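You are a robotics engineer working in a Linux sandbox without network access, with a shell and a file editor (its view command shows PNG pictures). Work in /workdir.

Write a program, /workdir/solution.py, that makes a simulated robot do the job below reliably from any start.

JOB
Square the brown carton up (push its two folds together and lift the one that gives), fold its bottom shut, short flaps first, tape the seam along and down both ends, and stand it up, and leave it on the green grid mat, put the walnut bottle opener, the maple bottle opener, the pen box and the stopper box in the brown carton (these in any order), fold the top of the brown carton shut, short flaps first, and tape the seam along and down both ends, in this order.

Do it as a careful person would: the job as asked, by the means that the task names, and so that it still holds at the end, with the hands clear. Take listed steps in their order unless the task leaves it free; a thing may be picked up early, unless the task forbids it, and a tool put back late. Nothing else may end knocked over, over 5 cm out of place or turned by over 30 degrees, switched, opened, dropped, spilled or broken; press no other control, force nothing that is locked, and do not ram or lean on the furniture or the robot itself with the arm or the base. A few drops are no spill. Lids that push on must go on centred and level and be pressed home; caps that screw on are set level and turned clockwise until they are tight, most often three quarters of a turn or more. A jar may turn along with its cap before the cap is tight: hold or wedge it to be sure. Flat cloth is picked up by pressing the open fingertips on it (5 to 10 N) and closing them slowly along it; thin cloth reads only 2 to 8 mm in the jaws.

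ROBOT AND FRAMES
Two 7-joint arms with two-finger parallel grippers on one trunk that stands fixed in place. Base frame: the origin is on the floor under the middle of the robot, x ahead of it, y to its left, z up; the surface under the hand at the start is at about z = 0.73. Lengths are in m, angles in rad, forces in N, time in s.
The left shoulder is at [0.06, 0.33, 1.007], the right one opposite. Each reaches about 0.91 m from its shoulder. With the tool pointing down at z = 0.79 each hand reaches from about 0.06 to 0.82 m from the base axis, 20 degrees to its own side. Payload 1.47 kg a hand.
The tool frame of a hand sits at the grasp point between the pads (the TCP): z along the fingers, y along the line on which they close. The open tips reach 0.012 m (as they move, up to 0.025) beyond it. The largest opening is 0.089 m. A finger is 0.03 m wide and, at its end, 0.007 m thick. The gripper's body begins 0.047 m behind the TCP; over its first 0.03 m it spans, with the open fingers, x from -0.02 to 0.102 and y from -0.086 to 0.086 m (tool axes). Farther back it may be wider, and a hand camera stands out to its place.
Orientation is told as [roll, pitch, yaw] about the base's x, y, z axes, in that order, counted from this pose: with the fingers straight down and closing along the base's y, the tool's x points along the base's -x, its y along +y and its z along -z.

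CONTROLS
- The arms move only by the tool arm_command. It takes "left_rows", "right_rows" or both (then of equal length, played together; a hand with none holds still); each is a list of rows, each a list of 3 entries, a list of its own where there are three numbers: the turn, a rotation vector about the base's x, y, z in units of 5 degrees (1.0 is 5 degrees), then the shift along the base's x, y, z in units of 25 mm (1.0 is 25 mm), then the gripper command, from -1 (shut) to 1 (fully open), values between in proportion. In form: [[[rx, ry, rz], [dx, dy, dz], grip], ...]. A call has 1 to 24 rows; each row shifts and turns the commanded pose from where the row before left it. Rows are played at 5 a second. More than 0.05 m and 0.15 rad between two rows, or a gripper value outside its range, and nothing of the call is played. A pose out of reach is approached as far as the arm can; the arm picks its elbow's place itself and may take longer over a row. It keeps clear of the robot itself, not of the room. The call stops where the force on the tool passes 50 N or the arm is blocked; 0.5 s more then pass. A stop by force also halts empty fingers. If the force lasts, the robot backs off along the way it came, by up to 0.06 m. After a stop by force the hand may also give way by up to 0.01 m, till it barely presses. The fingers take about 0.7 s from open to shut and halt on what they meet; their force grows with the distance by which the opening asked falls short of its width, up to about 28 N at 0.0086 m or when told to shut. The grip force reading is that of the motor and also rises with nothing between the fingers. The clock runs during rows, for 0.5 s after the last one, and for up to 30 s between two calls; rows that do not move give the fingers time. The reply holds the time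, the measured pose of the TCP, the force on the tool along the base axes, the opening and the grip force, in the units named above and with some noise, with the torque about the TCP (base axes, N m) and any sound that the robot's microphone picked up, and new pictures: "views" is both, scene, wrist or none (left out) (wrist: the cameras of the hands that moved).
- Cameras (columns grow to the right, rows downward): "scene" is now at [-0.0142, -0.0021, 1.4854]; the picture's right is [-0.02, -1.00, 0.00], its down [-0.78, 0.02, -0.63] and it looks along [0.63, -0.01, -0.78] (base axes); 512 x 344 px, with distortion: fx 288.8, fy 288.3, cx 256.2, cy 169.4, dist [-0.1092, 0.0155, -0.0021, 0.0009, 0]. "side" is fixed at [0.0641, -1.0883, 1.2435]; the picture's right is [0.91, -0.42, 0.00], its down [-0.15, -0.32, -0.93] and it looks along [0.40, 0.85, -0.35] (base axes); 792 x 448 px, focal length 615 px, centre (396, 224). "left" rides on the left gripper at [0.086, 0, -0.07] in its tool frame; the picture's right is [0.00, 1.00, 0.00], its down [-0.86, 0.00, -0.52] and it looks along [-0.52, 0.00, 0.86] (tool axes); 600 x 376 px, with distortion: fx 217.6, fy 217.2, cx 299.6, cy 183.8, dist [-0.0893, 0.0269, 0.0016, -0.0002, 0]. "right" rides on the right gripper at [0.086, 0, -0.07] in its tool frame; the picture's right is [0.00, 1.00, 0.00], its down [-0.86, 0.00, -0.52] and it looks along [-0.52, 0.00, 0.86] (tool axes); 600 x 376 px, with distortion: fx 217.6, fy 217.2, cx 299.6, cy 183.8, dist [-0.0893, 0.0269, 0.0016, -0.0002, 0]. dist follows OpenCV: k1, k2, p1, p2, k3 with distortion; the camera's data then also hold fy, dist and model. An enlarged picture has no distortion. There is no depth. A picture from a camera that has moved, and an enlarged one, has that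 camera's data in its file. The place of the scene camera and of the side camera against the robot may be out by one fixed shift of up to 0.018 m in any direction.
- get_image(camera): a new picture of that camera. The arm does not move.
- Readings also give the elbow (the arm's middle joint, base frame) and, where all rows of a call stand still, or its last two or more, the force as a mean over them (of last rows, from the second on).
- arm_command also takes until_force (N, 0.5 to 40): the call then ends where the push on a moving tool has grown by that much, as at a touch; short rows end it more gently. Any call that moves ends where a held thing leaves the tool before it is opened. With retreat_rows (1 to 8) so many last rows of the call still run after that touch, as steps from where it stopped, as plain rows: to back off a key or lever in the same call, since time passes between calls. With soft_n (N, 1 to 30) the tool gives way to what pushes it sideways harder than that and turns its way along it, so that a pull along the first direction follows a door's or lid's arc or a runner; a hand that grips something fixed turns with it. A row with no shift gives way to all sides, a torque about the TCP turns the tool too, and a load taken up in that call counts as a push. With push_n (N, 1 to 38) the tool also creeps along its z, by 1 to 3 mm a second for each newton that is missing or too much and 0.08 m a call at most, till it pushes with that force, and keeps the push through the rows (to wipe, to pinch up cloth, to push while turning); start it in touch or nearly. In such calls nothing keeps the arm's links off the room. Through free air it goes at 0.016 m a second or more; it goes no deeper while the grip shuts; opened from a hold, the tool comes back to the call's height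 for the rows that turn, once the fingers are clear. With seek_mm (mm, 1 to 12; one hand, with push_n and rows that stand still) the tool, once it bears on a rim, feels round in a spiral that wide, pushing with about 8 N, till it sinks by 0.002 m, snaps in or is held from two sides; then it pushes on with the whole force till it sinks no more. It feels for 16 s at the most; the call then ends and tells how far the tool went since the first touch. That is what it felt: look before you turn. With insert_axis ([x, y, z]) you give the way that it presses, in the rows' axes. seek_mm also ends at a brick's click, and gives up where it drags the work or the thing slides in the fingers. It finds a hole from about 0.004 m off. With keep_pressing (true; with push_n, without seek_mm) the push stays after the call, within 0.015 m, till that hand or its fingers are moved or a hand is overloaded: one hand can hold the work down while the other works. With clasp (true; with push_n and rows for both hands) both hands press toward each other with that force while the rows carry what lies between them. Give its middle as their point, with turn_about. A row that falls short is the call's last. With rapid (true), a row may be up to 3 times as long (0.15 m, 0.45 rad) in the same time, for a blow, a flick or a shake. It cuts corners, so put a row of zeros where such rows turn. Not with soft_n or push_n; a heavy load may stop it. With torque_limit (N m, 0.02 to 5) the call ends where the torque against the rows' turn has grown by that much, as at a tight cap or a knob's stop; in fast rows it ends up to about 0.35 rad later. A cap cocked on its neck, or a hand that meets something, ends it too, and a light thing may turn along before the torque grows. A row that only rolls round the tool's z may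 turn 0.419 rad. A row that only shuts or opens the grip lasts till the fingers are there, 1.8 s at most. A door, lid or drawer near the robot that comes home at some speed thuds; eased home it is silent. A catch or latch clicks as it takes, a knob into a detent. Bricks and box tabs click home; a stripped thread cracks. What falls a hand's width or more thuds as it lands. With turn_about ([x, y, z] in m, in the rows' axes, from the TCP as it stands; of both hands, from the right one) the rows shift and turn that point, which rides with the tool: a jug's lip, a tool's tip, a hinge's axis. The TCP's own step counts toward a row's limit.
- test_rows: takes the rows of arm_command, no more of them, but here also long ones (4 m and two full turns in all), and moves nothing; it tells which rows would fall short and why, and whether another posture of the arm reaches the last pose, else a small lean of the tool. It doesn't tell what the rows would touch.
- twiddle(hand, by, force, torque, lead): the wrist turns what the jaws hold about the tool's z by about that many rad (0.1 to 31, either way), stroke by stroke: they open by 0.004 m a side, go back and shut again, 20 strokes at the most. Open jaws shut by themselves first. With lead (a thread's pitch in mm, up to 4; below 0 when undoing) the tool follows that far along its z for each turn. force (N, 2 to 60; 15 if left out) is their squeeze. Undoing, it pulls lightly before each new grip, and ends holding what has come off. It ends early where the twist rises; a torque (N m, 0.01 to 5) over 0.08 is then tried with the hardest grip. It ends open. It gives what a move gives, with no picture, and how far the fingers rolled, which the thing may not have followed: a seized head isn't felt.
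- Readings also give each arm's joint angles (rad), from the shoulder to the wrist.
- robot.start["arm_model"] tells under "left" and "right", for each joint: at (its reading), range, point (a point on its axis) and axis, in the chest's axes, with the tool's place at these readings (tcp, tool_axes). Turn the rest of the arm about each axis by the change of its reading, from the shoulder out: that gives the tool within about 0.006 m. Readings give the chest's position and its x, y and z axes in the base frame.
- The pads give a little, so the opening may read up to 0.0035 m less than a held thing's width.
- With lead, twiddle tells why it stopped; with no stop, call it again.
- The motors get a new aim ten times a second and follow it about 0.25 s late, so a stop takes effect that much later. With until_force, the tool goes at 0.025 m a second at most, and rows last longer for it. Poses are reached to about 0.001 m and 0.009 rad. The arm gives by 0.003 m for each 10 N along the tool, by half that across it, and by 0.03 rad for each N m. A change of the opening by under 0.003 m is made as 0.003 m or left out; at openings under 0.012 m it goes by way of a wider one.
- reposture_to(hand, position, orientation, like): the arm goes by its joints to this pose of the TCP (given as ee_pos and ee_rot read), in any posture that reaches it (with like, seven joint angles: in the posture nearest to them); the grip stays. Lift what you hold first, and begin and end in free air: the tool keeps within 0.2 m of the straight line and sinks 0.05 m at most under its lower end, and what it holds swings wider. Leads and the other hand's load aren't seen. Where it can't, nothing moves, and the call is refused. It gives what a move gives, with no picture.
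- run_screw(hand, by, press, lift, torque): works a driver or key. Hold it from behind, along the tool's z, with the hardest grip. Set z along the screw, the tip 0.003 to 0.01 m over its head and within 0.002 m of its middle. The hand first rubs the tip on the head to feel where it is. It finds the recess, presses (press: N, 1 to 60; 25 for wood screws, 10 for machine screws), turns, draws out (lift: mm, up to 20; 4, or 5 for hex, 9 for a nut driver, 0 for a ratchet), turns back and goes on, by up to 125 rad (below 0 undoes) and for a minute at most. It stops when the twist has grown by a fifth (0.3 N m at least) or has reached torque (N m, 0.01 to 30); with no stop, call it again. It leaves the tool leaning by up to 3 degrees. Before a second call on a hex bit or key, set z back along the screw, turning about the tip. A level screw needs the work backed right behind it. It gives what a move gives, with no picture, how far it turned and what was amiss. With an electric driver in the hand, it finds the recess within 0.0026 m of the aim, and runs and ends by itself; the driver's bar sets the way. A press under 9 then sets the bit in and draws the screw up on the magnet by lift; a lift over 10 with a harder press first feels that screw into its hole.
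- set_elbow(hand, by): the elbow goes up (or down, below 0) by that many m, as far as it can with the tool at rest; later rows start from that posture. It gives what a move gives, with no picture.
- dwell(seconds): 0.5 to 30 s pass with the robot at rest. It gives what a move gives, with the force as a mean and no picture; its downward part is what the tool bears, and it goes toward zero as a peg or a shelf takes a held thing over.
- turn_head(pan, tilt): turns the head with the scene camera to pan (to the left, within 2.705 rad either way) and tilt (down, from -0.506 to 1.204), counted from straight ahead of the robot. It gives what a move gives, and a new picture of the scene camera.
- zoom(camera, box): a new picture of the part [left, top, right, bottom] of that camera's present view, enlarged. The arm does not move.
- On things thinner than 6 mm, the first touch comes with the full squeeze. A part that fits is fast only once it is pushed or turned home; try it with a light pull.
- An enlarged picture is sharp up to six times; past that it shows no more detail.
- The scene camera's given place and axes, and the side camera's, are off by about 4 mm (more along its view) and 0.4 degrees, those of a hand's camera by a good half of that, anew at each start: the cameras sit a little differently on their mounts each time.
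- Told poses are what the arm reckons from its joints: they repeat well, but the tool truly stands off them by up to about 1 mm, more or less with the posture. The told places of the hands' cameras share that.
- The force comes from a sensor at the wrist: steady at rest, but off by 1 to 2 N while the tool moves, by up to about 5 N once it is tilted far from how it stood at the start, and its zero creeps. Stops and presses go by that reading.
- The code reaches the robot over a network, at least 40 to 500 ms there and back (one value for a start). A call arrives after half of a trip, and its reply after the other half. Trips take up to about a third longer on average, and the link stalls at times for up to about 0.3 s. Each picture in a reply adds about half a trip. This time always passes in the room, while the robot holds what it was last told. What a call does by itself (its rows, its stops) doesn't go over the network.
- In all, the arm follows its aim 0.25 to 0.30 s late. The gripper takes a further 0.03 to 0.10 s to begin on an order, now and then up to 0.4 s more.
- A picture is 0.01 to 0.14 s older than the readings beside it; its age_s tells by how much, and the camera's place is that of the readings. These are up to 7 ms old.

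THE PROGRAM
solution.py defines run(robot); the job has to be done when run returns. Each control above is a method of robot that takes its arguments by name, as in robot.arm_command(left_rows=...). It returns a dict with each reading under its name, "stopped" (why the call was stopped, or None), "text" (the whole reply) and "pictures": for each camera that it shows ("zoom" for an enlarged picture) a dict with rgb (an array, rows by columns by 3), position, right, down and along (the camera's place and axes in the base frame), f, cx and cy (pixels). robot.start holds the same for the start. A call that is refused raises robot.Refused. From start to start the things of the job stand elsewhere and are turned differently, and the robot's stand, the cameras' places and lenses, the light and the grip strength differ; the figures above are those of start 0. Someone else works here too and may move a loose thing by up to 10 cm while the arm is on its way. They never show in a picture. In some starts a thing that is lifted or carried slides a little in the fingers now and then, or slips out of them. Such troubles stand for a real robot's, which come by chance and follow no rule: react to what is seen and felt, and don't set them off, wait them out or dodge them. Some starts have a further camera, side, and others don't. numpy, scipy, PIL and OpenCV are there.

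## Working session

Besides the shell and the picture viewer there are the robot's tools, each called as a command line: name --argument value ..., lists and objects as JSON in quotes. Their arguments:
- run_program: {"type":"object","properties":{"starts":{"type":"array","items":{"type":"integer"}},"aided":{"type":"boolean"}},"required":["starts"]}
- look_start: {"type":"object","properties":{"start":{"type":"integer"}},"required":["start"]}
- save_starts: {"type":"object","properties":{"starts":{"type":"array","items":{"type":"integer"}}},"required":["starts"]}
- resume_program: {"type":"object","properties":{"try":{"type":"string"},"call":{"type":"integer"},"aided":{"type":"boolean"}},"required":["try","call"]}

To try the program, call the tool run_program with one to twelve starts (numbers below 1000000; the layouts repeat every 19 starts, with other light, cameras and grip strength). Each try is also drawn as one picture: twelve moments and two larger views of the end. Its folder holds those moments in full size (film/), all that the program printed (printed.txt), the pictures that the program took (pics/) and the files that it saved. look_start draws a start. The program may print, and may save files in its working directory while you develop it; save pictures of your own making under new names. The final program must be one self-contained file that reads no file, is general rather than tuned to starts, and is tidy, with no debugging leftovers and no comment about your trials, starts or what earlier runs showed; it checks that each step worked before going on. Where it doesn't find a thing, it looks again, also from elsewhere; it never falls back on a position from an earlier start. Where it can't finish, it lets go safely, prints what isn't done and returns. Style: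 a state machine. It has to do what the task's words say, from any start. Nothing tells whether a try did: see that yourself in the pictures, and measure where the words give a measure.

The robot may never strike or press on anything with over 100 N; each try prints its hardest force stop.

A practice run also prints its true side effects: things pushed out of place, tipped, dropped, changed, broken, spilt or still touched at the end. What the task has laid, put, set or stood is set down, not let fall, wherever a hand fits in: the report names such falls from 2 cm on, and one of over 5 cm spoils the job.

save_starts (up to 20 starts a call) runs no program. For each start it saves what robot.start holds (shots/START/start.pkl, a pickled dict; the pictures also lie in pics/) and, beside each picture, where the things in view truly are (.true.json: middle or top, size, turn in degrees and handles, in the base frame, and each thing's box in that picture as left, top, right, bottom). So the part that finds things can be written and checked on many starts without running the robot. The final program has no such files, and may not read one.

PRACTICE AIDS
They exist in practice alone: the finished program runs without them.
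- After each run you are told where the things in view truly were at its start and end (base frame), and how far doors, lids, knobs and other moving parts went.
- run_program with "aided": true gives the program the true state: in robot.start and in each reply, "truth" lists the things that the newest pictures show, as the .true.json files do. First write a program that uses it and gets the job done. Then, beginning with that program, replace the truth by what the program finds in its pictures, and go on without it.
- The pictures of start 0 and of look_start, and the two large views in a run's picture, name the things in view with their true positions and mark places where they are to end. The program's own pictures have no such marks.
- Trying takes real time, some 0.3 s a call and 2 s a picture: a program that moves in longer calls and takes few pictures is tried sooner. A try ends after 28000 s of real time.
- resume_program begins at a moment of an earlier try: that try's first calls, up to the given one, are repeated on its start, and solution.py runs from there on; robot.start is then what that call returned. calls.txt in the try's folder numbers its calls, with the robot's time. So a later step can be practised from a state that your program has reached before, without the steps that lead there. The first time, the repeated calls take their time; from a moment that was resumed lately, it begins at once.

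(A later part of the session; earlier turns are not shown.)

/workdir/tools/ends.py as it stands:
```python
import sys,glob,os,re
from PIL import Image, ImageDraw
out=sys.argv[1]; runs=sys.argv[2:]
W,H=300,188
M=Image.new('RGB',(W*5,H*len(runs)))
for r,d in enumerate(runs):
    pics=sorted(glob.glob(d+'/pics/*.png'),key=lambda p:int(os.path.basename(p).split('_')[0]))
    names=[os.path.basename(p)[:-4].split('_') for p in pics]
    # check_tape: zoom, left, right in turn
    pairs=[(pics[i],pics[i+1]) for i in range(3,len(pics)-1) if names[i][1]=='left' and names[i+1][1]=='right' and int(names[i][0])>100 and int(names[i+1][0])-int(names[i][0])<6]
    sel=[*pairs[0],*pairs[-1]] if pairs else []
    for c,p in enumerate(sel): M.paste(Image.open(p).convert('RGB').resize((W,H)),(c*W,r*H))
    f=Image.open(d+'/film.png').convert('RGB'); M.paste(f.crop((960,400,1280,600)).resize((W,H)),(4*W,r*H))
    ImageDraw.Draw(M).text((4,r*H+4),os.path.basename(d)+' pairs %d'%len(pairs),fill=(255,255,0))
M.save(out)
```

run_program --starts '[328,329,330,331,332,333,334,335,336,337,338,339]'

```text
start 328: the program ran to its end; ended at 864 s after 361 calls; force stops 0; side effects: none; picture: runs/113_start328/film.png
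truly, at the start (base frame, m): brown carton middle [0.538, -0.135, 0.732], turned -90.0 degrees; green grid mat top [0.538, -0.21, 0.73], turned -90.0 degrees; walnut bottle opener middle [0.45, 0.056, 0.741], turned 98.0 degrees; brown carton inside top [0.496, -0.135, 0.808], turned -90.0 degrees; maple bottle opener middle [0.453, 0.193, 0.741], turned -171.0 degrees; pen box middle [0.637, 0.089, 0.743], turned -74.0 degrees; stopper box middle [0.71, 0.175, 0.749], turned 7.0 degrees; brown carton back wall middle [0.538, -0.285, 0.741], turned to 178.0 degrees (shut 90.0, open 0.0); brown carton back top flap middle [0.624, -0.285, 0.741], turned to 0.0 degrees (shut 90.0, open 0.0); brown carton back bottom flap middle [0.452, -0.285, 0.741], turned to 0.0 degrees (shut 90.0, open 0.0); red tape gun middle [0.562, -0.523, 0.759], turned 5.0 degrees; brown carton front top flap middle [0.624, -0.135, 0.732], turned to 0.0 degrees (shut 90.0, open 0.0); brown carton front bottom flap middle [0.452, -0.135, 0.732], turned to 0.0 degrees (shut 90.0, open 0.0); brown carton left wall middle [0.538, -0.1, 0.738], turned to 2.0 degrees (shut 90.0, open 0.0); brown carton left top flap middle [0.62, -0.1, 0.738], turned to 0.0 degrees (shut 90.0, open 0.0); brown carton left bottom flap middle [0.456, -0.1, 0.738], turned to 0.0 degrees (shut 90.0, open 0.0)
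truly, at the end (base frame, m): brown carton middle [0.614, -0.135, 0.78], turned -78.0 degrees; green grid mat top [0.538, -0.21, 0.73], turned -90.0 degrees; walnut bottle opener middle [0.537, -0.188, 0.77], turned 17.0 degrees; brown carton inside top [0.539, -0.15, 0.738], turned -78.0 degrees; maple bottle opener middle [0.536, -0.191, 0.748], turned -158.0 degrees; pen box middle [0.529, -0.172, 0.793], turned -161.0 degrees; stopper box middle [0.563, -0.093, 0.756], turned -72.0 degrees; red tape gun middle [0.562, -0.523, 0.759], turned 5.0 degrees; catcher bottom middle [0.588, 0.627, 0.762], turned -90.0 degrees; notched catcher side middle [0.588, 0.675, 0.766], turned -90.0 degrees
truly, parts that move: brown carton back wall turns from 90 (shut) to 0 (open) degrees: 178 at the start, 45.8 to 178 on the way, 90.3 at the end; brown carton back top flap turns from 90 (shut) to 0 (open) degrees: 0 at the start, -2.2 to 90.3 on the way, 90.2 at the end; brown carton back bottom flap turns from 90 (shut) to 0 (open) degrees: 0 at the start, -11.8 to 90.3 on the way, 90 at the end; brown carton front top flap turns from 90 (shut) to 0 (open) degrees: 0 at the start, -1.4 to 90.3 on the way, 90.2 at the end; brown carton front bottom flap turns from 90 (shut) to 0 (open) degrees: 0 at the start, 0 to 90.3 on the way, 90 at the end; brown carton left wall turns from 90 (shut) to 0 (open) degrees: 2 at the start, 2 to 134.2 on the way, 89.7 at the end; brown carton left top flap turns from 90 (shut) to 0 (open) degrees: 0 at the start, -1.4 to 91 on the way, 89.9 at the end; brown carton left bottom flap turns from 90 (shut) to 0 (open) degrees: 0 at the start, -0.8 to 91.3 on the way, 89.7 at the end
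The job is done.

start 329: the program ran to its end; ended at 1089 s after 469 calls; force stops 0; side effects: none; picture: runs/113_start329/film.png
truly, at the start (base frame, m): brown carton middle [0.548, -0.13, 0.732], turned -67.0 degrees; green grid mat top [0.538, -0.21, 0.73], turned -90.0 degrees; walnut bottle opener middle [0.474, 0.089, 0.741], turned -154.0 degrees; brown carton inside top [0.509, -0.147, 0.808], turned -67.0 degrees; maple bottle opener middle [0.463, 0.24, 0.741], turned 170.0 degrees; pen box middle [0.575, 0.112, 0.743], turned -167.0 degrees; stopper box middle [0.829, 0.031, 0.749], turned -12.0 degrees; brown carton back bottom flap middle [0.526, -0.302, 0.741], turned to 0.0 degrees (shut 90.0, open 0.0); brown carton right bottom flap middle [0.544, -0.333, 0.734], turned to -0.0 degrees (shut 90.0, open 0.0); brown carton front bottom flap middle [0.468, -0.164, 0.732], turned to 0.0 degrees (shut 90.0, open 0.0); brown carton back wall middle [0.606, -0.268, 0.741], turned to 178.0 degrees (shut 90.0, open 0.0); brown carton left bottom flap middle [0.458, -0.13, 0.738], turned to 0.0 degrees (shut 90.0, open 0.0); brown carton left wall middle [0.534, -0.098, 0.738], turned to 2.0 degrees (shut 90.0, open 0.0); red tape gun middle [0.538, -0.48, 0.759], turned -4.0 degrees; brown carton back top flap middle [0.686, -0.235, 0.741], turned to 0.0 degrees (shut 90.0, open 0.0); brown carton right top flap middle [0.696, -0.269, 0.734], turned to -0.0 degrees (shut 90.0, open 0.0)
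truly, at the end (base frame, m): brown carton middle [0.621, -0.131, 0.78], turned -77.0 degrees; green grid mat top [0.538, -0.21, 0.73], turned -90.0 degrees; walnut bottle opener middle [0.545, -0.194, 0.77], turned -160.0 degrees; brown carton inside top [0.546, -0.148, 0.738], turned -77.0 degrees; maple bottle opener middle [0.544, -0.19, 0.748], turned -157.0 degrees; pen box middle [0.537, -0.175, 0.794], turned -161.0 degrees; stopper box middle [0.57, -0.092, 0.756], turned -70.0 degrees; red tape gun middle [0.54, -0.479, 0.759], turned -4.0 degrees; catcher bottom middle [0.588, 0.627, 0.762], turned -90.0 degrees
truly, parts that move: brown carton back bottom flap turns from 90 (shut) to 0 (open) degrees: 0 at the start, -14.6 to 90.3 on the way, 90 at the end; brown carton right bottom flap turns from 90 (shut) to 0 (open) degrees: -0 at the start, -0.9 to 92.4 on the way, 89.7 at the end; brown carton front bottom flap turns from 90 (shut) to 0 (open) degrees: 0 at the start, 0 to 90.3 on the way, 90 at the end; brown carton back wall turns from 90 (shut) to 0 (open) degrees: 178 at the start, 45 to 178 on the way, 90.3 at the end; brown carton left bottom flap turns from 90 (shut) to 0 (open) degrees: 0 at the start, -0.3 to 91.6 on the way, 89.7 at the end; brown carton left wall turns from 90 (shut) to 0 (open) degrees: 2 at the start, 2 to 135 on the way, 89.7 at the end; brown carton back top flap turns from 90 (shut) to 0 (open) degrees: 0 at the start, -1.6 to 90.3 on the way, 90.2 at the end; brown carton right top flap turns from 90 (shut) to 0 (open) degrees: -0 at the start, -0 to 91.5 on the way, 89.9 at the end
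first_end: the tape gun has turned in the fingers
first_end: the tape gun slipped out of the right hand
flip_gun: the tape gun slipped out of the right hand
The job is done.

start 330: the program ran to its end; ended at 931 s after 377 calls; force stops 0; side effects: none; picture: runs/113_start330/film.png
truly, at the start (base frame, m): brown carton middle [0.656, -0.108, 0.732], turned -74.0 degrees; green grid mat top [0.638, -0.11, 0.73], turned -90.0 degrees; walnut bottle opener middle [0.553, 0.14, 0.741], turned -100.0 degrees; brown carton inside top [0.616, -0.119, 0.808], turned -74.0 degrees; maple bottle opener middle [0.493, 0.262, 0.741], turned -4.0 degrees; pen box middle [0.696, 0.325, 0.743], turned -122.0 degrees; stopper box middle [0.732, 0.174, 0.749], turned -133.0 degrees; brown carton left bottom flap middle [0.567, -0.097, 0.738], turned to 0.0 degrees (shut 90.0, open 0.0); brown carton front bottom flap middle [0.573, -0.132, 0.732], turned to 0.0 degrees (shut 90.0, open 0.0); brown carton back bottom flap middle [0.615, -0.276, 0.741], turned to 0.0 degrees (shut 90.0, open 0.0); brown carton left wall middle [0.646, -0.074, 0.738], turned to 2.0 degrees (shut 90.0, open 0.0); brown carton right bottom flap middle [0.629, -0.308, 0.734], turned to -0.0 degrees (shut 90.0, open 0.0); brown carton back wall middle [0.698, -0.251, 0.741], turned to 178.0 degrees (shut 90.0, open 0.0); brown carton left top flap middle [0.726, -0.051, 0.738], turned to 0.0 degrees (shut 90.0, open 0.0); brown carton front top flap middle [0.739, -0.083, 0.732], turned to 0.0 degrees (shut 90.0, open 0.0); red tape gun middle [0.651, -0.436, 0.759], turned -17.0 degrees
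truly, at the end (base frame, m): brown carton middle [0.674, -0.131, 0.78], turned -77.0 degrees; green grid mat top [0.638, -0.11, 0.73], turned -90.0 degrees; walnut bottle opener middle [0.598, -0.19, 0.77], turned -160.0 degrees; brown carton inside top [0.599, -0.148, 0.738], turned -77.0 degrees; maple bottle opener middle [0.598, -0.193, 0.748], turned 22.0 degrees; pen box middle [0.593, -0.174, 0.794], turned -161.0 degrees; stopper box middle [0.615, -0.092, 0.756], turned 110.0 degrees
truly, parts that move: brown carton left bottom flap turns from 90 (shut) to 0 (open) degrees: 0 at the start, -0.1 to 90.5 on the way, 89.7 at the end; brown carton front bottom flap turns from 90 (shut) to 0 (open) degrees: 0 at the start, 0 to 90.3 on the way, 90 at the end; brown carton back bottom flap turns from 90 (shut) to 0 (open) degrees: 0 at the start, -14.6 to 90.3 on the way, 90 at the end; brown carton left wall turns from 90 (shut) to 0 (open) degrees: 2 at the start, 2 to 134.4 on the way, 89.7 at the end; brown carton right bottom flap turns from 90 (shut) to 0 (open) degrees: -0 at the start, -0.8 to 91.3 on the way, 89.7 at the end; brown carton back wall turns from 90 (shut) to 0 (open) degrees: 178 at the start, 45.6 to 178 on the way, 90.3 at the end; brown carton left top flap turns from 90 (shut) to 0 (open) degrees: 0 at the start, -1.3 to 90.3 on the way, 89.9 at the end; brown carton front top flap turns from 90 (shut) to 0 (open) degrees: 0 at the start, -1.6 to 90.3 on the way, 90.2 at the end
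The job is done.

start 331: the program ran to its end; ended at 918 s after 364 calls; force stops 0; side effects: none; picture: runs/113_start331/film.png
truly, at the start (base frame, m): brown carton middle [0.506, -0.077, 0.732], turned -78.0 degrees; green grid mat top [0.588, -0.16, 0.73], turned -90.0 degrees; walnut bottle opener middle [0.638, 0.102, 0.741], turned -171.0 degrees; brown carton inside top [0.465, -0.086, 0.808], turned -78.0 degrees; maple bottle opener middle [0.474, 0.156, 0.741], turned -179.0 degrees; pen box middle [0.723, 0.275, 0.743], turned -102.0 degrees; stopper box middle [0.577, 0.287, 0.749], turned -58.0 degrees; brown carton back bottom flap middle [0.454, -0.242, 0.741], turned to 0.0 degrees (shut 90.0, open 0.0); brown carton back wall middle [0.538, -0.223, 0.741], turned to 178.0 degrees (shut 90.0, open 0.0); brown carton right bottom flap middle [0.465, -0.276, 0.734], turned to -0.0 degrees (shut 90.0, open 0.0); brown carton right wall middle [0.546, -0.258, 0.734], turned to 2.0 degrees (shut 90.0, open 0.0); brown carton back top flap middle [0.623, -0.205, 0.741], turned to 0.0 degrees (shut 90.0, open 0.0); brown carton right top flap middle [0.626, -0.24, 0.734], turned to -0.0 degrees (shut 90.0, open 0.0); brown carton front bottom flap middle [0.422, -0.096, 0.732], turned to 0.0 degrees (shut 90.0, open 0.0); brown carton left bottom flap middle [0.418, -0.061, 0.738], turned to 0.0 degrees (shut 90.0, open 0.0); brown carton left wall middle [0.498, -0.043, 0.738], turned to 2.0 degrees (shut 90.0, open 0.0)
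truly, at the end (base frame, m): brown carton middle [0.615, -0.135, 0.78], turned -78.0 degrees; green grid mat top [0.588, -0.16, 0.73], turned -90.0 degrees; walnut bottle opener middle [0.538, -0.192, 0.77], turned -161.0 degrees; brown carton inside top [0.54, -0.151, 0.738], turned -78.0 degrees; maple bottle opener middle [0.537, -0.192, 0.748], turned -158.0 degrees; pen box middle [0.532, -0.177, 0.794], turned -161.0 degrees; stopper box middle [0.562, -0.095, 0.756], turned -72.0 degrees
truly, parts that move: brown carton back bottom flap turns from 90 (shut) to 0 (open) degrees: 0 at the start, -13.9 to 90.3 on the way, 90 at the end; brown carton back wall turns from 90 (shut) to 0 (open) degrees: 178 at the start, 45.4 to 178 on the way, 90.3 at the end; brown carton right bottom flap turns from 90 (shut) to 0 (open) degrees: -0 at the start, -0.7 to 91.8 on the way, 89.7 at the end; brown carton right wall turns from 90 (shut) to 0 (open) degrees: 2 at the start, 2 to 134.6 on the way, 89.7 at the end; brown carton back top flap turns from 90 (shut) to 0 (open) degrees: 0 at the start, -1.6 to 90.3 on the way, 90.2 at the end; brown carton right top flap turns from 90 (shut) to 0 (open) degrees: -0 at the start, -0 to 91.8 on the way, 89.9 at the end; brown carton front bottom flap turns from 90 (shut) to 0 (open) degrees: 0 at the start, 0 to 90.3 on the way, 90 at the end; brown carton left bottom flap turns from 90 (shut) to 0 (open) degrees: 0 at the start, -0.7 to 91.3 on the way, 89.7 at the end
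The job is done.

start 332: the program ran to its end; ended at 912 s after 393 calls; force stops 0; side effects: none; picture: runs/113_start332/film.png
truly, at the start (base frame, m): brown carton middle [0.545, -0.201, 0.732], turned -94.0 degrees; green grid mat top [0.538, -0.26, 0.73], turned -90.0 degrees; walnut bottle opener middle [0.472, 0.018, 0.741], turned -94.0 degrees; brown carton inside top [0.503, -0.198, 0.808], turned -94.0 degrees; maple bottle opener middle [0.509, 0.13, 0.741], turned -18.0 degrees; pen box middle [0.616, 0.041, 0.743], turned 180.0 degrees; stopper box middle [0.7, 0.08, 0.749], turned -99.0 degrees; brown carton back bottom flap middle [0.448, -0.344, 0.741], turned to 0.0 degrees (shut 90.0, open 0.0); brown carton back wall middle [0.534, -0.351, 0.741], turned to 178.0 degrees (shut 90.0, open 0.0); brown carton front bottom flap middle [0.459, -0.194, 0.732], turned to 0.0 degrees (shut 90.0, open 0.0); brown carton left bottom flap middle [0.466, -0.16, 0.738], turned to 0.0 degrees (shut 90.0, open 0.0); brown carton left wall middle [0.548, -0.166, 0.738], turned to 2.0 degrees (shut 90.0, open 0.0); brown carton back top flap middle [0.62, -0.357, 0.741], turned to 0.0 degrees (shut 90.0, open 0.0); brown carton front top flap middle [0.631, -0.208, 0.732], turned to 0.0 degrees (shut 90.0, open 0.0); brown carton left top flap middle [0.63, -0.173, 0.738], turned to 0.0 degrees (shut 90.0, open 0.0); red tape gun middle [0.56, -0.559, 0.759], turned 0.0 degrees
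truly, at the end (base frame, m): brown carton middle [0.623, -0.158, 0.78], turned -77.0 degrees; green grid mat top [0.538, -0.26, 0.73], turned -90.0 degrees; walnut bottle opener middle [0.544, -0.211, 0.77], turned -160.0 degrees; brown carton inside top [0.548, -0.174, 0.738], turned -77.0 degrees; maple bottle opener middle [0.547, -0.215, 0.748], turned 21.0 degrees; pen box middle [0.539, -0.196, 0.793], turned -161.0 degrees; stopper box middle [0.567, -0.118, 0.756], turned -69.0 degrees; red tape gun middle [0.56, -0.559, 0.759], turned 0.0 degrees; catcher bottom middle [0.588, 0.577, 0.762], turned -90.0 degrees; notched catcher side middle [0.588, 0.625, 0.766], turned -90.0 degrees; notched catcher side middle [0.588, 0.673, 0.766], turned -90.0 degrees
truly, parts that move: brown carton back bottom flap turns from 90 (shut) to 0 (open) degrees: 0 at the start, -13.7 to 90.3 on the way, 90 at the end; brown carton back wall turns from 90 (shut) to 0 (open) degrees: 178 at the start, 46.2 to 178 on the way, 90.2 at the end; brown carton front bottom flap turns from 90 (shut) to 0 (open) degrees: 0 at the start, 0 to 90.3 on the way, 90 at the end; brown carton left bottom flap turns from 90 (shut) to 0 (open) degrees: 0 at the start, -0.9 to 91.7 on the way, 89.7 at the end; brown carton left wall turns from 90 (shut) to 0 (open) degrees: 2 at the start, 2 to 133.8 on the way, 89.8 at the end; brown carton back top flap turns from 90 (shut) to 0 (open) degrees: 0 at the start, -1.6 to 90.3 on the way, 90.2 at the end; brown carton front top flap turns from 90 (shut) to 0 (open) degrees: 0 at the start, -1.7 to 90.3 on the way, 90.2 at the end; brown carton left top flap turns from 90 (shut) to 0 (open) degrees: 0 at the start, -1.4 to 90.6 on the way, 89.9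 at the end
stow: the walnut bottle opener slipped out of the left hand
The job is done.

start 333: the program ran to its end; ended at 1168 s after 471 calls; force stops 0; side effects: none; picture: runs/113_start333/film.png
truly, at the start (base frame, m): brown carton middle [0.488, 0.015, 0.732], turned -90.0 degrees; green grid mat top [0.488, -0.06, 0.73], turned -90.0 degrees; walnut bottle opener middle [0.431, 0.193, 0.741], turned 74.0 degrees; brown carton inside top [0.446, 0.015, 0.808], turned -90.0 degrees; maple bottle opener middle [0.408, 0.33, 0.741], turned 25.0 degrees; pen box middle [0.553, 0.255, 0.743], turned -180.0 degrees; stopper box middle [0.658, 0.238, 0.749], turned -25.0 degrees; brown carton back wall middle [0.488, -0.135, 0.741], turned to 178.0 degrees (shut 90.0, open 0.0); brown carton back bottom flap middle [0.402, -0.135, 0.741], turned to 0.0 degrees (shut 90.0, open 0.0); brown carton right wall middle [0.488, -0.17, 0.734], turned to 2.0 degrees (shut 90.0, open 0.0); brown carton right bottom flap middle [0.406, -0.17, 0.734], turned to -0.0 degrees (shut 90.0, open 0.0); brown carton back top flap middle [0.574, -0.135, 0.741], turned to 0.0 degrees (shut 90.0, open 0.0); brown carton right top flap middle [0.57, -0.17, 0.734], turned to -0.0 degrees (shut 90.0, open 0.0); brown carton front bottom flap middle [0.402, 0.015, 0.732], turned to 0.0 degrees (shut 90.0, open 0.0); brown carton left wall middle [0.488, 0.05, 0.738], turned to 2.0 degrees (shut 90.0, open 0.0); brown carton left bottom flap middle [0.406, 0.05, 0.738], turned to 0.0 degrees (shut 90.0, open 0.0)
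truly, at the end (base frame, m): brown carton middle [0.604, -0.08, 0.78], turned -78.0 degrees; green grid mat top [0.488, -0.06, 0.73], turned -90.0 degrees; walnut bottle opener middle [0.525, -0.128, 0.77], turned 16.0 degrees; brown carton inside top [0.529, -0.096, 0.738], turned -78.0 degrees; maple bottle opener middle [0.525, -0.132, 0.748], turned 14.0 degrees; pen box middle [0.518, -0.115, 0.793], turned -161.0 degrees; stopper box middle [0.546, -0.039, 0.756], turned -71.0 degrees; red tape gun middle [0.512, -0.373, 0.759], turned 5.0 degrees
truly, parts that move: brown carton back wall turns from 90 (shut) to 0 (open) degrees: 178 at the start, 45 to 178 on the way, 90.2 at the end; brown carton back bottom flap turns from 90 (shut) to 0 (open) degrees: 0 at the start, -14.7 to 90.3 on the way, 90 at the end; brown carton right wall turns from 90 (shut) to 0 (open) degrees: 2 at the start, 2 to 135 on the way, 89.8 at the end; brown carton right bottom flap turns from 90 (shut) to 0 (open) degrees: -0 at the start, -0.4 to 91.1 on the way, 89.7 at the end; brown carton back top flap turns from 90 (shut) to 0 (open) degrees: 0 at the start, -1.8 to 90.3 on the way, 90.2 at the end; brown carton right top flap turns from 90 (shut) to 0 (open) degrees: -0 at the start, -0 to 91 on the way, 89.9 at the end; brown carton front bottom flap turns from 90 (shut) to 0 (open) degrees: 0 at the start, 0 to 90.3 on the way, 90 at the end; brown carton left wall turns from 90 (shut) to 0 (open) degrees: 2 at the start, 2 to 135 on the way, 89.8 at the end
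leave_seam: the tape gun slipped out of the right hand
lift_gun: the tape gun slipped out of the right hand
lift_gun: the tape gun has turned in the fingers
The job is done.

start 334: the program ran to its end; ended at 906 s after 370 calls; force stops 0; side effects: none; picture: runs/113_start334/film.png
truly, at the start (base frame, m): brown carton middle [0.538, 0.015, 0.732], turned -90.0 degrees; green grid mat top [0.538, -0.06, 0.73], turned -90.0 degrees; walnut bottle opener middle [0.473, 0.205, 0.741], turned -90.0 degrees; brown carton inside top [0.496, 0.015, 0.808], turned -90.0 degrees; maple bottle opener middle [0.619, 0.257, 0.741], turned -126.0 degrees; pen box middle [0.458, 0.369, 0.743], turned -96.0 degrees; stopper box middle [0.756, 0.285, 0.749], turned -48.0 degrees; brown carton back bottom flap middle [0.452, -0.135, 0.741], turned to 0.0 degrees (shut 90.0, open 0.0); brown carton front bottom flap middle [0.452, 0.015, 0.732], turned to 0.0 degrees (shut 90.0, open 0.0); brown carton left bottom flap middle [0.456, 0.05, 0.738], turned to 0.0 degrees (shut 90.0, open 0.0); brown carton back wall middle [0.538, -0.135, 0.741], turned to 178.0 degrees (shut 90.0, open 0.0); brown carton left wall middle [0.538, 0.05, 0.738], turned to 2.0 degrees (shut 90.0, open 0.0); brown carton back top flap middle [0.624, -0.135, 0.741], turned to 0.0 degrees (shut 90.0, open 0.0); brown carton front top flap middle [0.624, 0.015, 0.732], turned to 0.0 degrees (shut 90.0, open 0.0); brown carton left top flap middle [0.62, 0.05, 0.738], turned to 0.0 degrees (shut 90.0, open 0.0); red tape gun middle [0.562, -0.373, 0.759], turned 5.0 degrees
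truly, at the end (base frame, m): brown carton middle [0.622, -0.082, 0.78], turned -78.0 degrees; green grid mat top [0.538, -0.06, 0.73], turned -90.0 degrees; walnut bottle opener middle [0.545, -0.14, 0.77], turned -160.0 degrees; maple bottle opener middle [0.543, -0.14, 0.748], turned -157.0 degrees; stopper box middle [0.568, -0.042, 0.756], turned 109.0 degrees
truly, parts that move: brown carton back bottom flap turns from 90 (shut) to 0 (open) degrees: 0 at the start, -14.2 to 90.3 on the way, 90 at the end; brown carton front bottom flap turns from 90 (shut) to 0 (open) degrees: 0 at the start, 0 to 90.3 on the way, 90 at the end; brown carton left bottom flap turns from 90 (shut) to 0 (open) degrees: 0 at the start, 0 to 91.4 on the way, 89.7 at the end; brown carton back wall turns from 90 (shut) to 0 (open) degrees: 178 at the start, 45.9 to 178 on the way, 90.3 at the end; brown carton left wall turns from 90 (shut) to 0 (open) degrees: 2 at the start, 2 to 134.1 on the way, 89.7 at the end; brown carton back top flap turns from 90 (shut) to 0 (open) degrees: 0 at the start, -1.5 to 90.3 on the way, 90.2 at the end; brown carton front top flap turns from 90 (shut) to 0 (open) degrees: 0 at the start, -1.5 to 90.3 on the way, 90.2 at the end; brown carton left top flap turns from 90 (shut) to 0 (open) degrees: 0 at the start, -1.3 to 90.7 on the way, 89.9 at the end
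The job is done.

start 335: the program ran to its end; ended at 863 s after 382 calls; force stops 0; side effects: none; picture: runs/113_start335/film.png
truly, at the start (base frame, m): brown carton middle [0.538, -0.185, 0.732], turned -90.0 degrees; green grid mat top [0.538, -0.26, 0.73], turned -90.0 degrees; walnut bottle opener middle [0.473, 0.005, 0.741], turned -90.0 degrees; brown carton inside top [0.496, -0.185, 0.808], turned -90.0 degrees; maple bottle opener middle [0.477, 0.143, 0.741], turned 144.0 degrees; pen box middle [0.603, 0.055, 0.743], turned -180.0 degrees; stopper box middle [0.738, 0.028, 0.749], turned -173.0 degrees; brown carton front bottom flap middle [0.452, -0.185, 0.732], turned to 0.0 degrees (shut 90.0, open 0.0); brown carton back bottom flap middle [0.452, -0.335, 0.741], turned to 0.0 degrees (shut 90.0, open 0.0); brown carton left bottom flap middle [0.456, -0.15, 0.738], turned to 0.0 degrees (shut 90.0, open 0.0); brown carton back wall middle [0.538, -0.335, 0.741], turned to 178.0 degrees (shut 90.0, open 0.0); brown carton left wall middle [0.538, -0.15, 0.738], turned to 2.0 degrees (shut 90.0, open 0.0); brown carton right bottom flap middle [0.456, -0.37, 0.734], turned to -0.0 degrees (shut 90.0, open 0.0); brown carton right wall middle [0.538, -0.37, 0.734], turned to 2.0 degrees (shut 90.0, open 0.0); brown carton front top flap middle [0.624, -0.185, 0.732], turned to 0.0 degrees (shut 90.0, open 0.0); brown carton left top flap middle [0.62, -0.15, 0.738], turned to 0.0 degrees (shut 90.0, open 0.0)
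truly, at the end (base frame, m): brown carton middle [0.622, -0.152, 0.78], turned -78.0 degrees; green grid mat top [0.538, -0.26, 0.73], turned -90.0 degrees; walnut bottle opener middle [0.543, -0.204, 0.77], turned -162.0 degrees; brown carton inside top [0.547, -0.169, 0.738], turned -78.0 degrees; maple bottle opener middle [0.542, -0.209, 0.748], turned 19.0 degrees; pen box middle [0.537, -0.192, 0.793], turned -161.0 degrees; stopper box middle [0.564, -0.115, 0.756], turned 109.0 degrees; red tape gun middle [0.562, -0.573, 0.759], turned 5.0 degrees; catcher bottom middle [0.588, 0.577, 0.762], turned -90.0 degrees; notched catcher side middle [0.588, 0.625, 0.766], turned -90.0 degrees; notched catcher side middle [0.588, 0.673, 0.766], turned -90.0 degrees
truly, parts that move: brown carton front bottom flap turns from 90 (shut) to 0 (open) degrees: 0 at the start, 0 to 90.3 on the way, 90 at the end; brown carton back bottom flap turns from 90 (shut) to 0 (open) degrees: 0 at the start, -13.7 to 90.3 on the way, 90 at the end; brown carton left bottom flap turns from 90 (shut) to 0 (open) degrees: 0 at the start, -0.2 to 90 on the way, 89.7 at the end; brown carton back wall turns from 90 (shut) to 0 (open) degrees: 178 at the start, 46.2 to 178 on the way, 90.2 at the end; brown carton left wall turns from 90 (shut) to 0 (open) degrees: 2 at the start, 2 to 133.8 on the way, 89.8 at the end; brown carton right bottom flap turns from 90 (shut) to 0 (open) degrees: -0 at the start, -0 to 90.2 on the way, 89.7 at the end; brown carton right wall turns from 90 (shut) to 0 (open) degrees: 2 at the start, 2 to 133.8 on the way, 89.8 at the end; brown carton front top flap turns from 90 (shut) to 0 (open) degrees: 0 at the start, -1.7 to 90.3 on the way, 90.2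 at the end
The job is done.

start 336: the program ran to its end; ended at 888 s after 382 calls; force stops 0; side effects: none; picture: runs/113_start336/film.png
truly, at the start (base frame, m): brown carton middle [0.569, -0.078, 0.732], turned -110.0 degrees; green grid mat top [0.588, -0.11, 0.73], turned -90.0 degrees; walnut bottle opener middle [0.505, 0.165, 0.741], turned -121.0 degrees; brown carton inside top [0.529, -0.064, 0.808], turned -110.0 degrees; maple bottle opener middle [0.491, 0.307, 0.741], turned 119.0 degrees; pen box middle [0.669, 0.28, 0.743], turned -5.0 degrees; stopper box middle [0.789, 0.199, 0.749], turned 59.0 degrees; brown carton back bottom flap middle [0.436, -0.19, 0.741], turned to 0.0 degrees (shut 90.0, open 0.0); brown carton front bottom flap middle [0.488, -0.049, 0.732], turned to 0.0 degrees (shut 90.0, open 0.0); brown carton left bottom flap middle [0.503, -0.017, 0.738], turned to 0.0 degrees (shut 90.0, open 0.0); brown carton back wall middle [0.518, -0.219, 0.741], turned to 178.0 degrees (shut 90.0, open 0.0); brown carton left wall middle [0.581, -0.045, 0.738], turned to 2.0 degrees (shut 90.0, open 0.0); brown carton back top flap middle [0.599, -0.248, 0.741], turned to 0.0 degrees (shut 90.0, open 0.0); brown carton front top flap middle [0.65, -0.108, 0.732], turned to 0.0 degrees (shut 90.0, open 0.0); brown carton left top flap middle [0.658, -0.073, 0.738], turned to 0.0 degrees (shut 90.0, open 0.0)
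truly, at the end (base frame, m): brown carton middle [0.621, -0.132, 0.78], turned -79.0 degrees; green grid mat top [0.588, -0.11, 0.73], turned -90.0 degrees; walnut bottle opener middle [0.542, -0.185, 0.77], turned -160.0 degrees; brown carton inside top [0.546, -0.148, 0.738], turned -79.0 degrees; maple bottle opener middle [0.543, -0.188, 0.748], turned 19.0 degrees; pen box middle [0.537, -0.169, 0.793], turned -161.0 degrees; stopper box middle [0.564, -0.092, 0.756], turned -70.0 degrees
truly, parts that move: brown carton back bottom flap turns from 90 (shut) to 0 (open) degrees: 0 at the start, -13.9 to 90.3 on the way, 90 at the end; brown carton front bottom flap turns from 90 (shut) to 0 (open) degrees: 0 at the start, 0 to 90.3 on the way, 90 at the end; brown carton left bottom flap turns from 90 (shut) to 0 (open) degrees: 0 at the start, -0.7 to 91 on the way, 89.7 at the end; brown carton back wall turns from 90 (shut) to 0 (open) degrees: 178 at the start, 45.7 to 178 on the way, 90.2 at the end; brown carton left wall turns from 90 (shut) to 0 (open) degrees: 2 at the start, 2 to 134.3 on the way, 89.8 at the end; brown carton back top flap turns from 90 (shut) to 0 (open) degrees: 0 at the start, -1.8 to 90.3 on the way, 90.2 at the end; brown carton front top flap turns from 90 (shut) to 0 (open) degrees: 0 at the start, -1.7 to 90.3 on the way, 90.2 at the end; brown carton left top flap turns from 90 (shut) to 0 (open) degrees: 0 at the start, -1.4 to 91.4 on the way, 89.9 at the end
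The job is done.

start 337: the program ran to its end; ended at 970 s after 408 calls; force stops 0; side effects: none; picture: runs/113_start337/film.png
truly, at the start (base frame, m): brown carton middle [0.586, -0.155, 0.732], turned -87.0 degrees; green grid mat top [0.538, -0.21, 0.73], turned -90.0 degrees; walnut bottle opener middle [0.539, 0.045, 0.741], turned -98.0 degrees; brown carton inside top [0.544, -0.156, 0.808], turned -87.0 degrees; maple bottle opener middle [0.526, 0.178, 0.741], turned 73.0 degrees; pen box middle [0.702, 0.049, 0.743], turned -106.0 degrees; stopper box middle [0.723, 0.208, 0.749], turned 49.0 degrees; brown carton front bottom flap middle [0.5, -0.158, 0.732], turned to 0.0 degrees (shut 90.0, open 0.0); brown carton left bottom flap middle [0.502, -0.123, 0.738], turned to 0.0 degrees (shut 90.0, open 0.0); brown carton back bottom flap middle [0.506, -0.308, 0.741], turned to 0.0 degrees (shut 90.0, open 0.0); brown carton right bottom flap middle [0.512, -0.343, 0.734], turned to -0.0 degrees (shut 90.0, open 0.0); brown carton left wall middle [0.584, -0.119, 0.738], turned to 2.0 degrees (shut 90.0, open 0.0); brown carton back wall middle [0.592, -0.304, 0.741], turned to 178.0 degrees (shut 90.0, open 0.0); brown carton left top flap middle [0.667, -0.116, 0.738], turned to 0.0 degrees (shut 90.0, open 0.0); brown carton front top flap middle [0.672, -0.151, 0.732], turned to 0.0 degrees (shut 90.0, open 0.0); brown carton back top flap middle [0.679, -0.3, 0.741], turned to 0.0 degrees (shut 90.0, open 0.0)
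truly, at the end (base frame, m): brown carton middle [0.621, -0.134, 0.78], turned -78.0 degrees; green grid mat top [0.538, -0.21, 0.73], turned -90.0 degrees; walnut bottle opener middle [0.542, -0.191, 0.77], turned -162.0 degrees; brown carton inside top [0.546, -0.149, 0.738], turned -78.0 degrees; maple bottle opener middle [0.543, -0.194, 0.748], turned 22.0 degrees; pen box middle [0.537, -0.177, 0.794], turned -161.0 degrees; stopper box middle [0.569, -0.091, 0.756], turned 109.0 degrees; catcher bottom middle [0.588, 0.627, 0.762], turned -90.0 degrees; red tape gun middle [0.576, -0.495, 0.759], turned 30.0 degrees
truly, parts that move: brown carton front bottom flap turns from 90 (shut) to 0 (open) degrees: 0 at the start, 0 to 90.3 on the way, 90 at the end; brown carton left bottom flap turns from 90 (shut) to 0 (open) degrees: 0 at the start, -0.6 to 91.4 on the way, 89.7 at the end; brown carton back bottom flap turns from 90 (shut) to 0 (open) degrees: 0 at the start, -13.5 to 90.3 on the way, 90 at the end; brown carton right bottom flap turns from 90 (shut) to 0 (open) degrees: -0 at the start, -0.6 to 91.6 on the way, 89.7 at the end; brown carton left wall turns from 90 (shut) to 0 (open) degrees: 2 at the start, 2 to 134.2 on the way, 89.9 at the end; brown carton back wall turns from 90 (shut) to 0 (open) degrees: 178 at the start, 45.8 to 178 on the way, 90.1 at the end; brown carton left top flap turns from 90 (shut) to 0 (open) degrees: 0 at the start, -1.3 to 91.2 on the way, 89.8 at the end; brown carton front top flap turns from 90 (shut) to 0 (open) degrees: 0 at the start, -1.5 to 90.3 on the way, 90.2 at the end
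lift_gun: the tape gun slipped out of the right hand
The job is done.

start 338: the program ran to its end; ended at 885 s after 380 calls; force stops 0; side effects: none; picture: runs/113_start338/film.png
truly, at the start (base frame, m): brown carton middle [0.588, -0.135, 0.732], turned -90.0 degrees; green grid mat top [0.588, -0.21, 0.73], turned -90.0 degrees; walnut bottle opener middle [0.578, 0.137, 0.741], turned -4.0 degrees; brown carton inside top [0.546, -0.135, 0.808], turned -90.0 degrees; maple bottle opener middle [0.493, 0.168, 0.741], turned -161.0 degrees; pen box middle [0.653, 0.105, 0.743], turned -180.0 degrees; stopper box middle [0.766, 0.155, 0.749], turned -45.0 degrees; brown carton back bottom flap middle [0.502, -0.285, 0.741], turned to 0.0 degrees (shut 90.0, open 0.0); brown carton front bottom flap middle [0.502, -0.135, 0.732], turned to 0.0 degrees (shut 90.0, open 0.0); brown carton left bottom flap middle [0.506, -0.1, 0.738], turned to 0.0 degrees (shut 90.0, open 0.0); brown carton right bottom flap middle [0.506, -0.32, 0.734], turned to -0.0 degrees (shut 90.0, open 0.0); brown carton back wall middle [0.588, -0.285, 0.741], turned to 178.0 degrees (shut 90.0, open 0.0); brown carton left wall middle [0.588, -0.1, 0.738], turned to 2.0 degrees (shut 90.0, open 0.0); brown carton right wall middle [0.588, -0.32, 0.734], turned to 2.0 degrees (shut 90.0, open 0.0); brown carton left top flap middle [0.67, -0.1, 0.738], turned to 0.0 degrees (shut 90.0, open 0.0); brown carton back top flap middle [0.674, -0.285, 0.741], turned to 0.0 degrees (shut 90.0, open 0.0)
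truly, at the end (base frame, m): brown carton middle [0.609, -0.133, 0.78], turned -76.0 degrees; green grid mat top [0.588, -0.21, 0.73], turned -90.0 degrees; walnut bottle opener middle [0.535, -0.195, 0.77], turned 19.0 degrees; brown carton inside top [0.535, -0.151, 0.738], turned -76.0 degrees; maple bottle opener middle [0.534, -0.196, 0.748], turned -160.0 degrees; pen box middle [0.527, -0.181, 0.794], turned -159.0 degrees; stopper box middle [0.556, -0.092, 0.756], turned -70.0 degrees
truly, parts that move: brown carton back bottom flap turns from 90 (shut) to 0 (open) degrees: 0 at the start, -12 to 90.3 on the way, 90 at the end; brown carton front bottom flap turns from 90 (shut) to 0 (open) degrees: 0 at the start, 0 to 90.3 on the way, 90 at the end; brown carton left bottom flap turns from 90 (shut) to 0 (open) degrees: 0 at the start, -0.5 to 91.5 on the way, 89.7 at the end; brown carton right bottom flap turns from 90 (shut) to 0 (open) degrees: -0 at the start, -1 to 92.3 on the way, 89.7 at the end; brown carton back wall turns from 90 (shut) to 0 (open) degrees: 178 at the start, 46.7 to 178 on the way, 90.2 at the end; brown carton left wall turns from 90 (shut) to 0 (open) degrees: 2 at the start, 2 to 133.3 on the way, 89.8 at the end; brown carton right wall turns from 90 (shut) to 0 (open) degrees: 2 at the start, 2 to 133.3 on the way, 89.8 at the end; brown carton left top flap turns from 90 (shut) to 0 (open) degrees: 0 at the start, -1.4 to 91.9 on the way, 89.9 at the end
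The job is done.

start 339: the program ran to its end; ended at 875 s after 390 calls; force stops 0; side effects: none; picture: runs/113_start339/film.png
truly, at the start (base frame, m): brown carton middle [0.514, -0.198, 0.732], turned -82.0 degrees; green grid mat top [0.538, -0.16, 0.73], turned -90.0 degrees; walnut bottle opener middle [0.45, 0.081, 0.741], turned -125.0 degrees; brown carton inside top [0.472, -0.203, 0.808], turned -82.0 degrees; maple bottle opener middle [0.536, 0.315, 0.741], turned 5.0 degrees; pen box middle [0.73, 0.128, 0.743], turned -8.0 degrees; stopper box middle [0.844, 0.06, 0.749], turned 179.0 degrees; brown carton front bottom flap middle [0.428, -0.209, 0.732], turned to 0.0 degrees (shut 90.0, open 0.0); brown carton left bottom flap middle [0.427, -0.174, 0.738], turned to 0.0 degrees (shut 90.0, open 0.0); brown carton back bottom flap middle [0.448, -0.357, 0.741], turned to 0.0 degrees (shut 90.0, open 0.0); brown carton left wall middle [0.509, -0.163, 0.738], turned to 2.0 degrees (shut 90.0, open 0.0); brown carton right bottom flap middle [0.456, -0.392, 0.734], turned to -0.0 degrees (shut 90.0, open 0.0); brown carton back wall middle [0.533, -0.346, 0.741], turned to 178.0 degrees (shut 90.0, open 0.0); brown carton right wall middle [0.538, -0.381, 0.734], turned to 2.0 degrees (shut 90.0, open 0.0); brown carton left top flap middle [0.591, -0.152, 0.738], turned to 0.0 degrees (shut 90.0, open 0.0); brown carton front top flap middle [0.599, -0.186, 0.732], turned to 0.0 degrees (shut 90.0, open 0.0)
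truly, at the end (base frame, m): brown carton middle [0.621, -0.135, 0.78], turned -78.0 degrees; green grid mat top [0.538, -0.16, 0.73], turned -90.0 degrees; walnut bottle opener middle [0.542, -0.189, 0.77], turned -161.0 degrees; brown carton inside top [0.546, -0.152, 0.738], turned -78.0 degrees; maple bottle opener middle [0.542, -0.193, 0.748], turned 20.0 degrees; pen box middle [0.537, -0.174, 0.793], turned 18.0 degrees; stopper box middle [0.561, -0.098, 0.756], turned 109.0 degrees; red tape gun middle [0.56, -0.506, 0.759], turned -16.0 degrees
truly, parts that move: brown carton front bottom flap turns from 90 (shut) to 0 (open) degrees: 0 at the start, 0 to 90.3 on the way, 90 at the end; brown carton left bottom flap turns from 90 (shut) to 0 (open) degrees: 0 at the start, -0.6 to 91.3 on the way, 89.7 at the end; brown carton back bottom flap turns from 90 (shut) to 0 (open) degrees: 0 at the start, -12.4 to 90.3 on the way, 90 at the end; brown carton left wall turns from 90 (shut) to 0 (open) degrees: 2 at the start, 2 to 134.2 on the way, 89.8 at the end; brown carton right bottom flap turns from 90 (shut) to 0 (open) degrees: -0 at the start, -0 to 90.9 on the way, 89.7 at the end; brown carton back wall turns from 90 (shut) to 0 (open) degrees: 178 at the start, 45.8 to 178 on the way, 90.2 at the end; brown carton right wall turns from 90 (shut) to 0 (open) degrees: 2 at the start, 2 to 134.2 on the way, 89.8 at the end; brown carton left top flap turns from 90 (shut) to 0 (open) degrees: 0 at the start, -1.4 to 91.6 on the way, 89.9 at the end
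The job is done.
```

```bash
cd /workdir && cmp solution.py tmp/final_113.py && echo same && ls runs | tail -20 && python3 tools/ends.py tmp/e113a.png runs/113_start32[89] runs/113_start33[01] && python3 tools/ends.py tmp/e113b.png runs/113_start33[2345] && python3 tools/ends.py tmp/e113c.png runs/113_start33[6789]
```

```text
same
107_start325
107_start326
107_start327
108_start327
109_start327
110_start327
111_start327
112_start327
113_start328
113_start329
113_start330
113_start331
113_start332
113_start333
113_start334
113_start335
113_start336
113_start337
113_start338
113_start339
```

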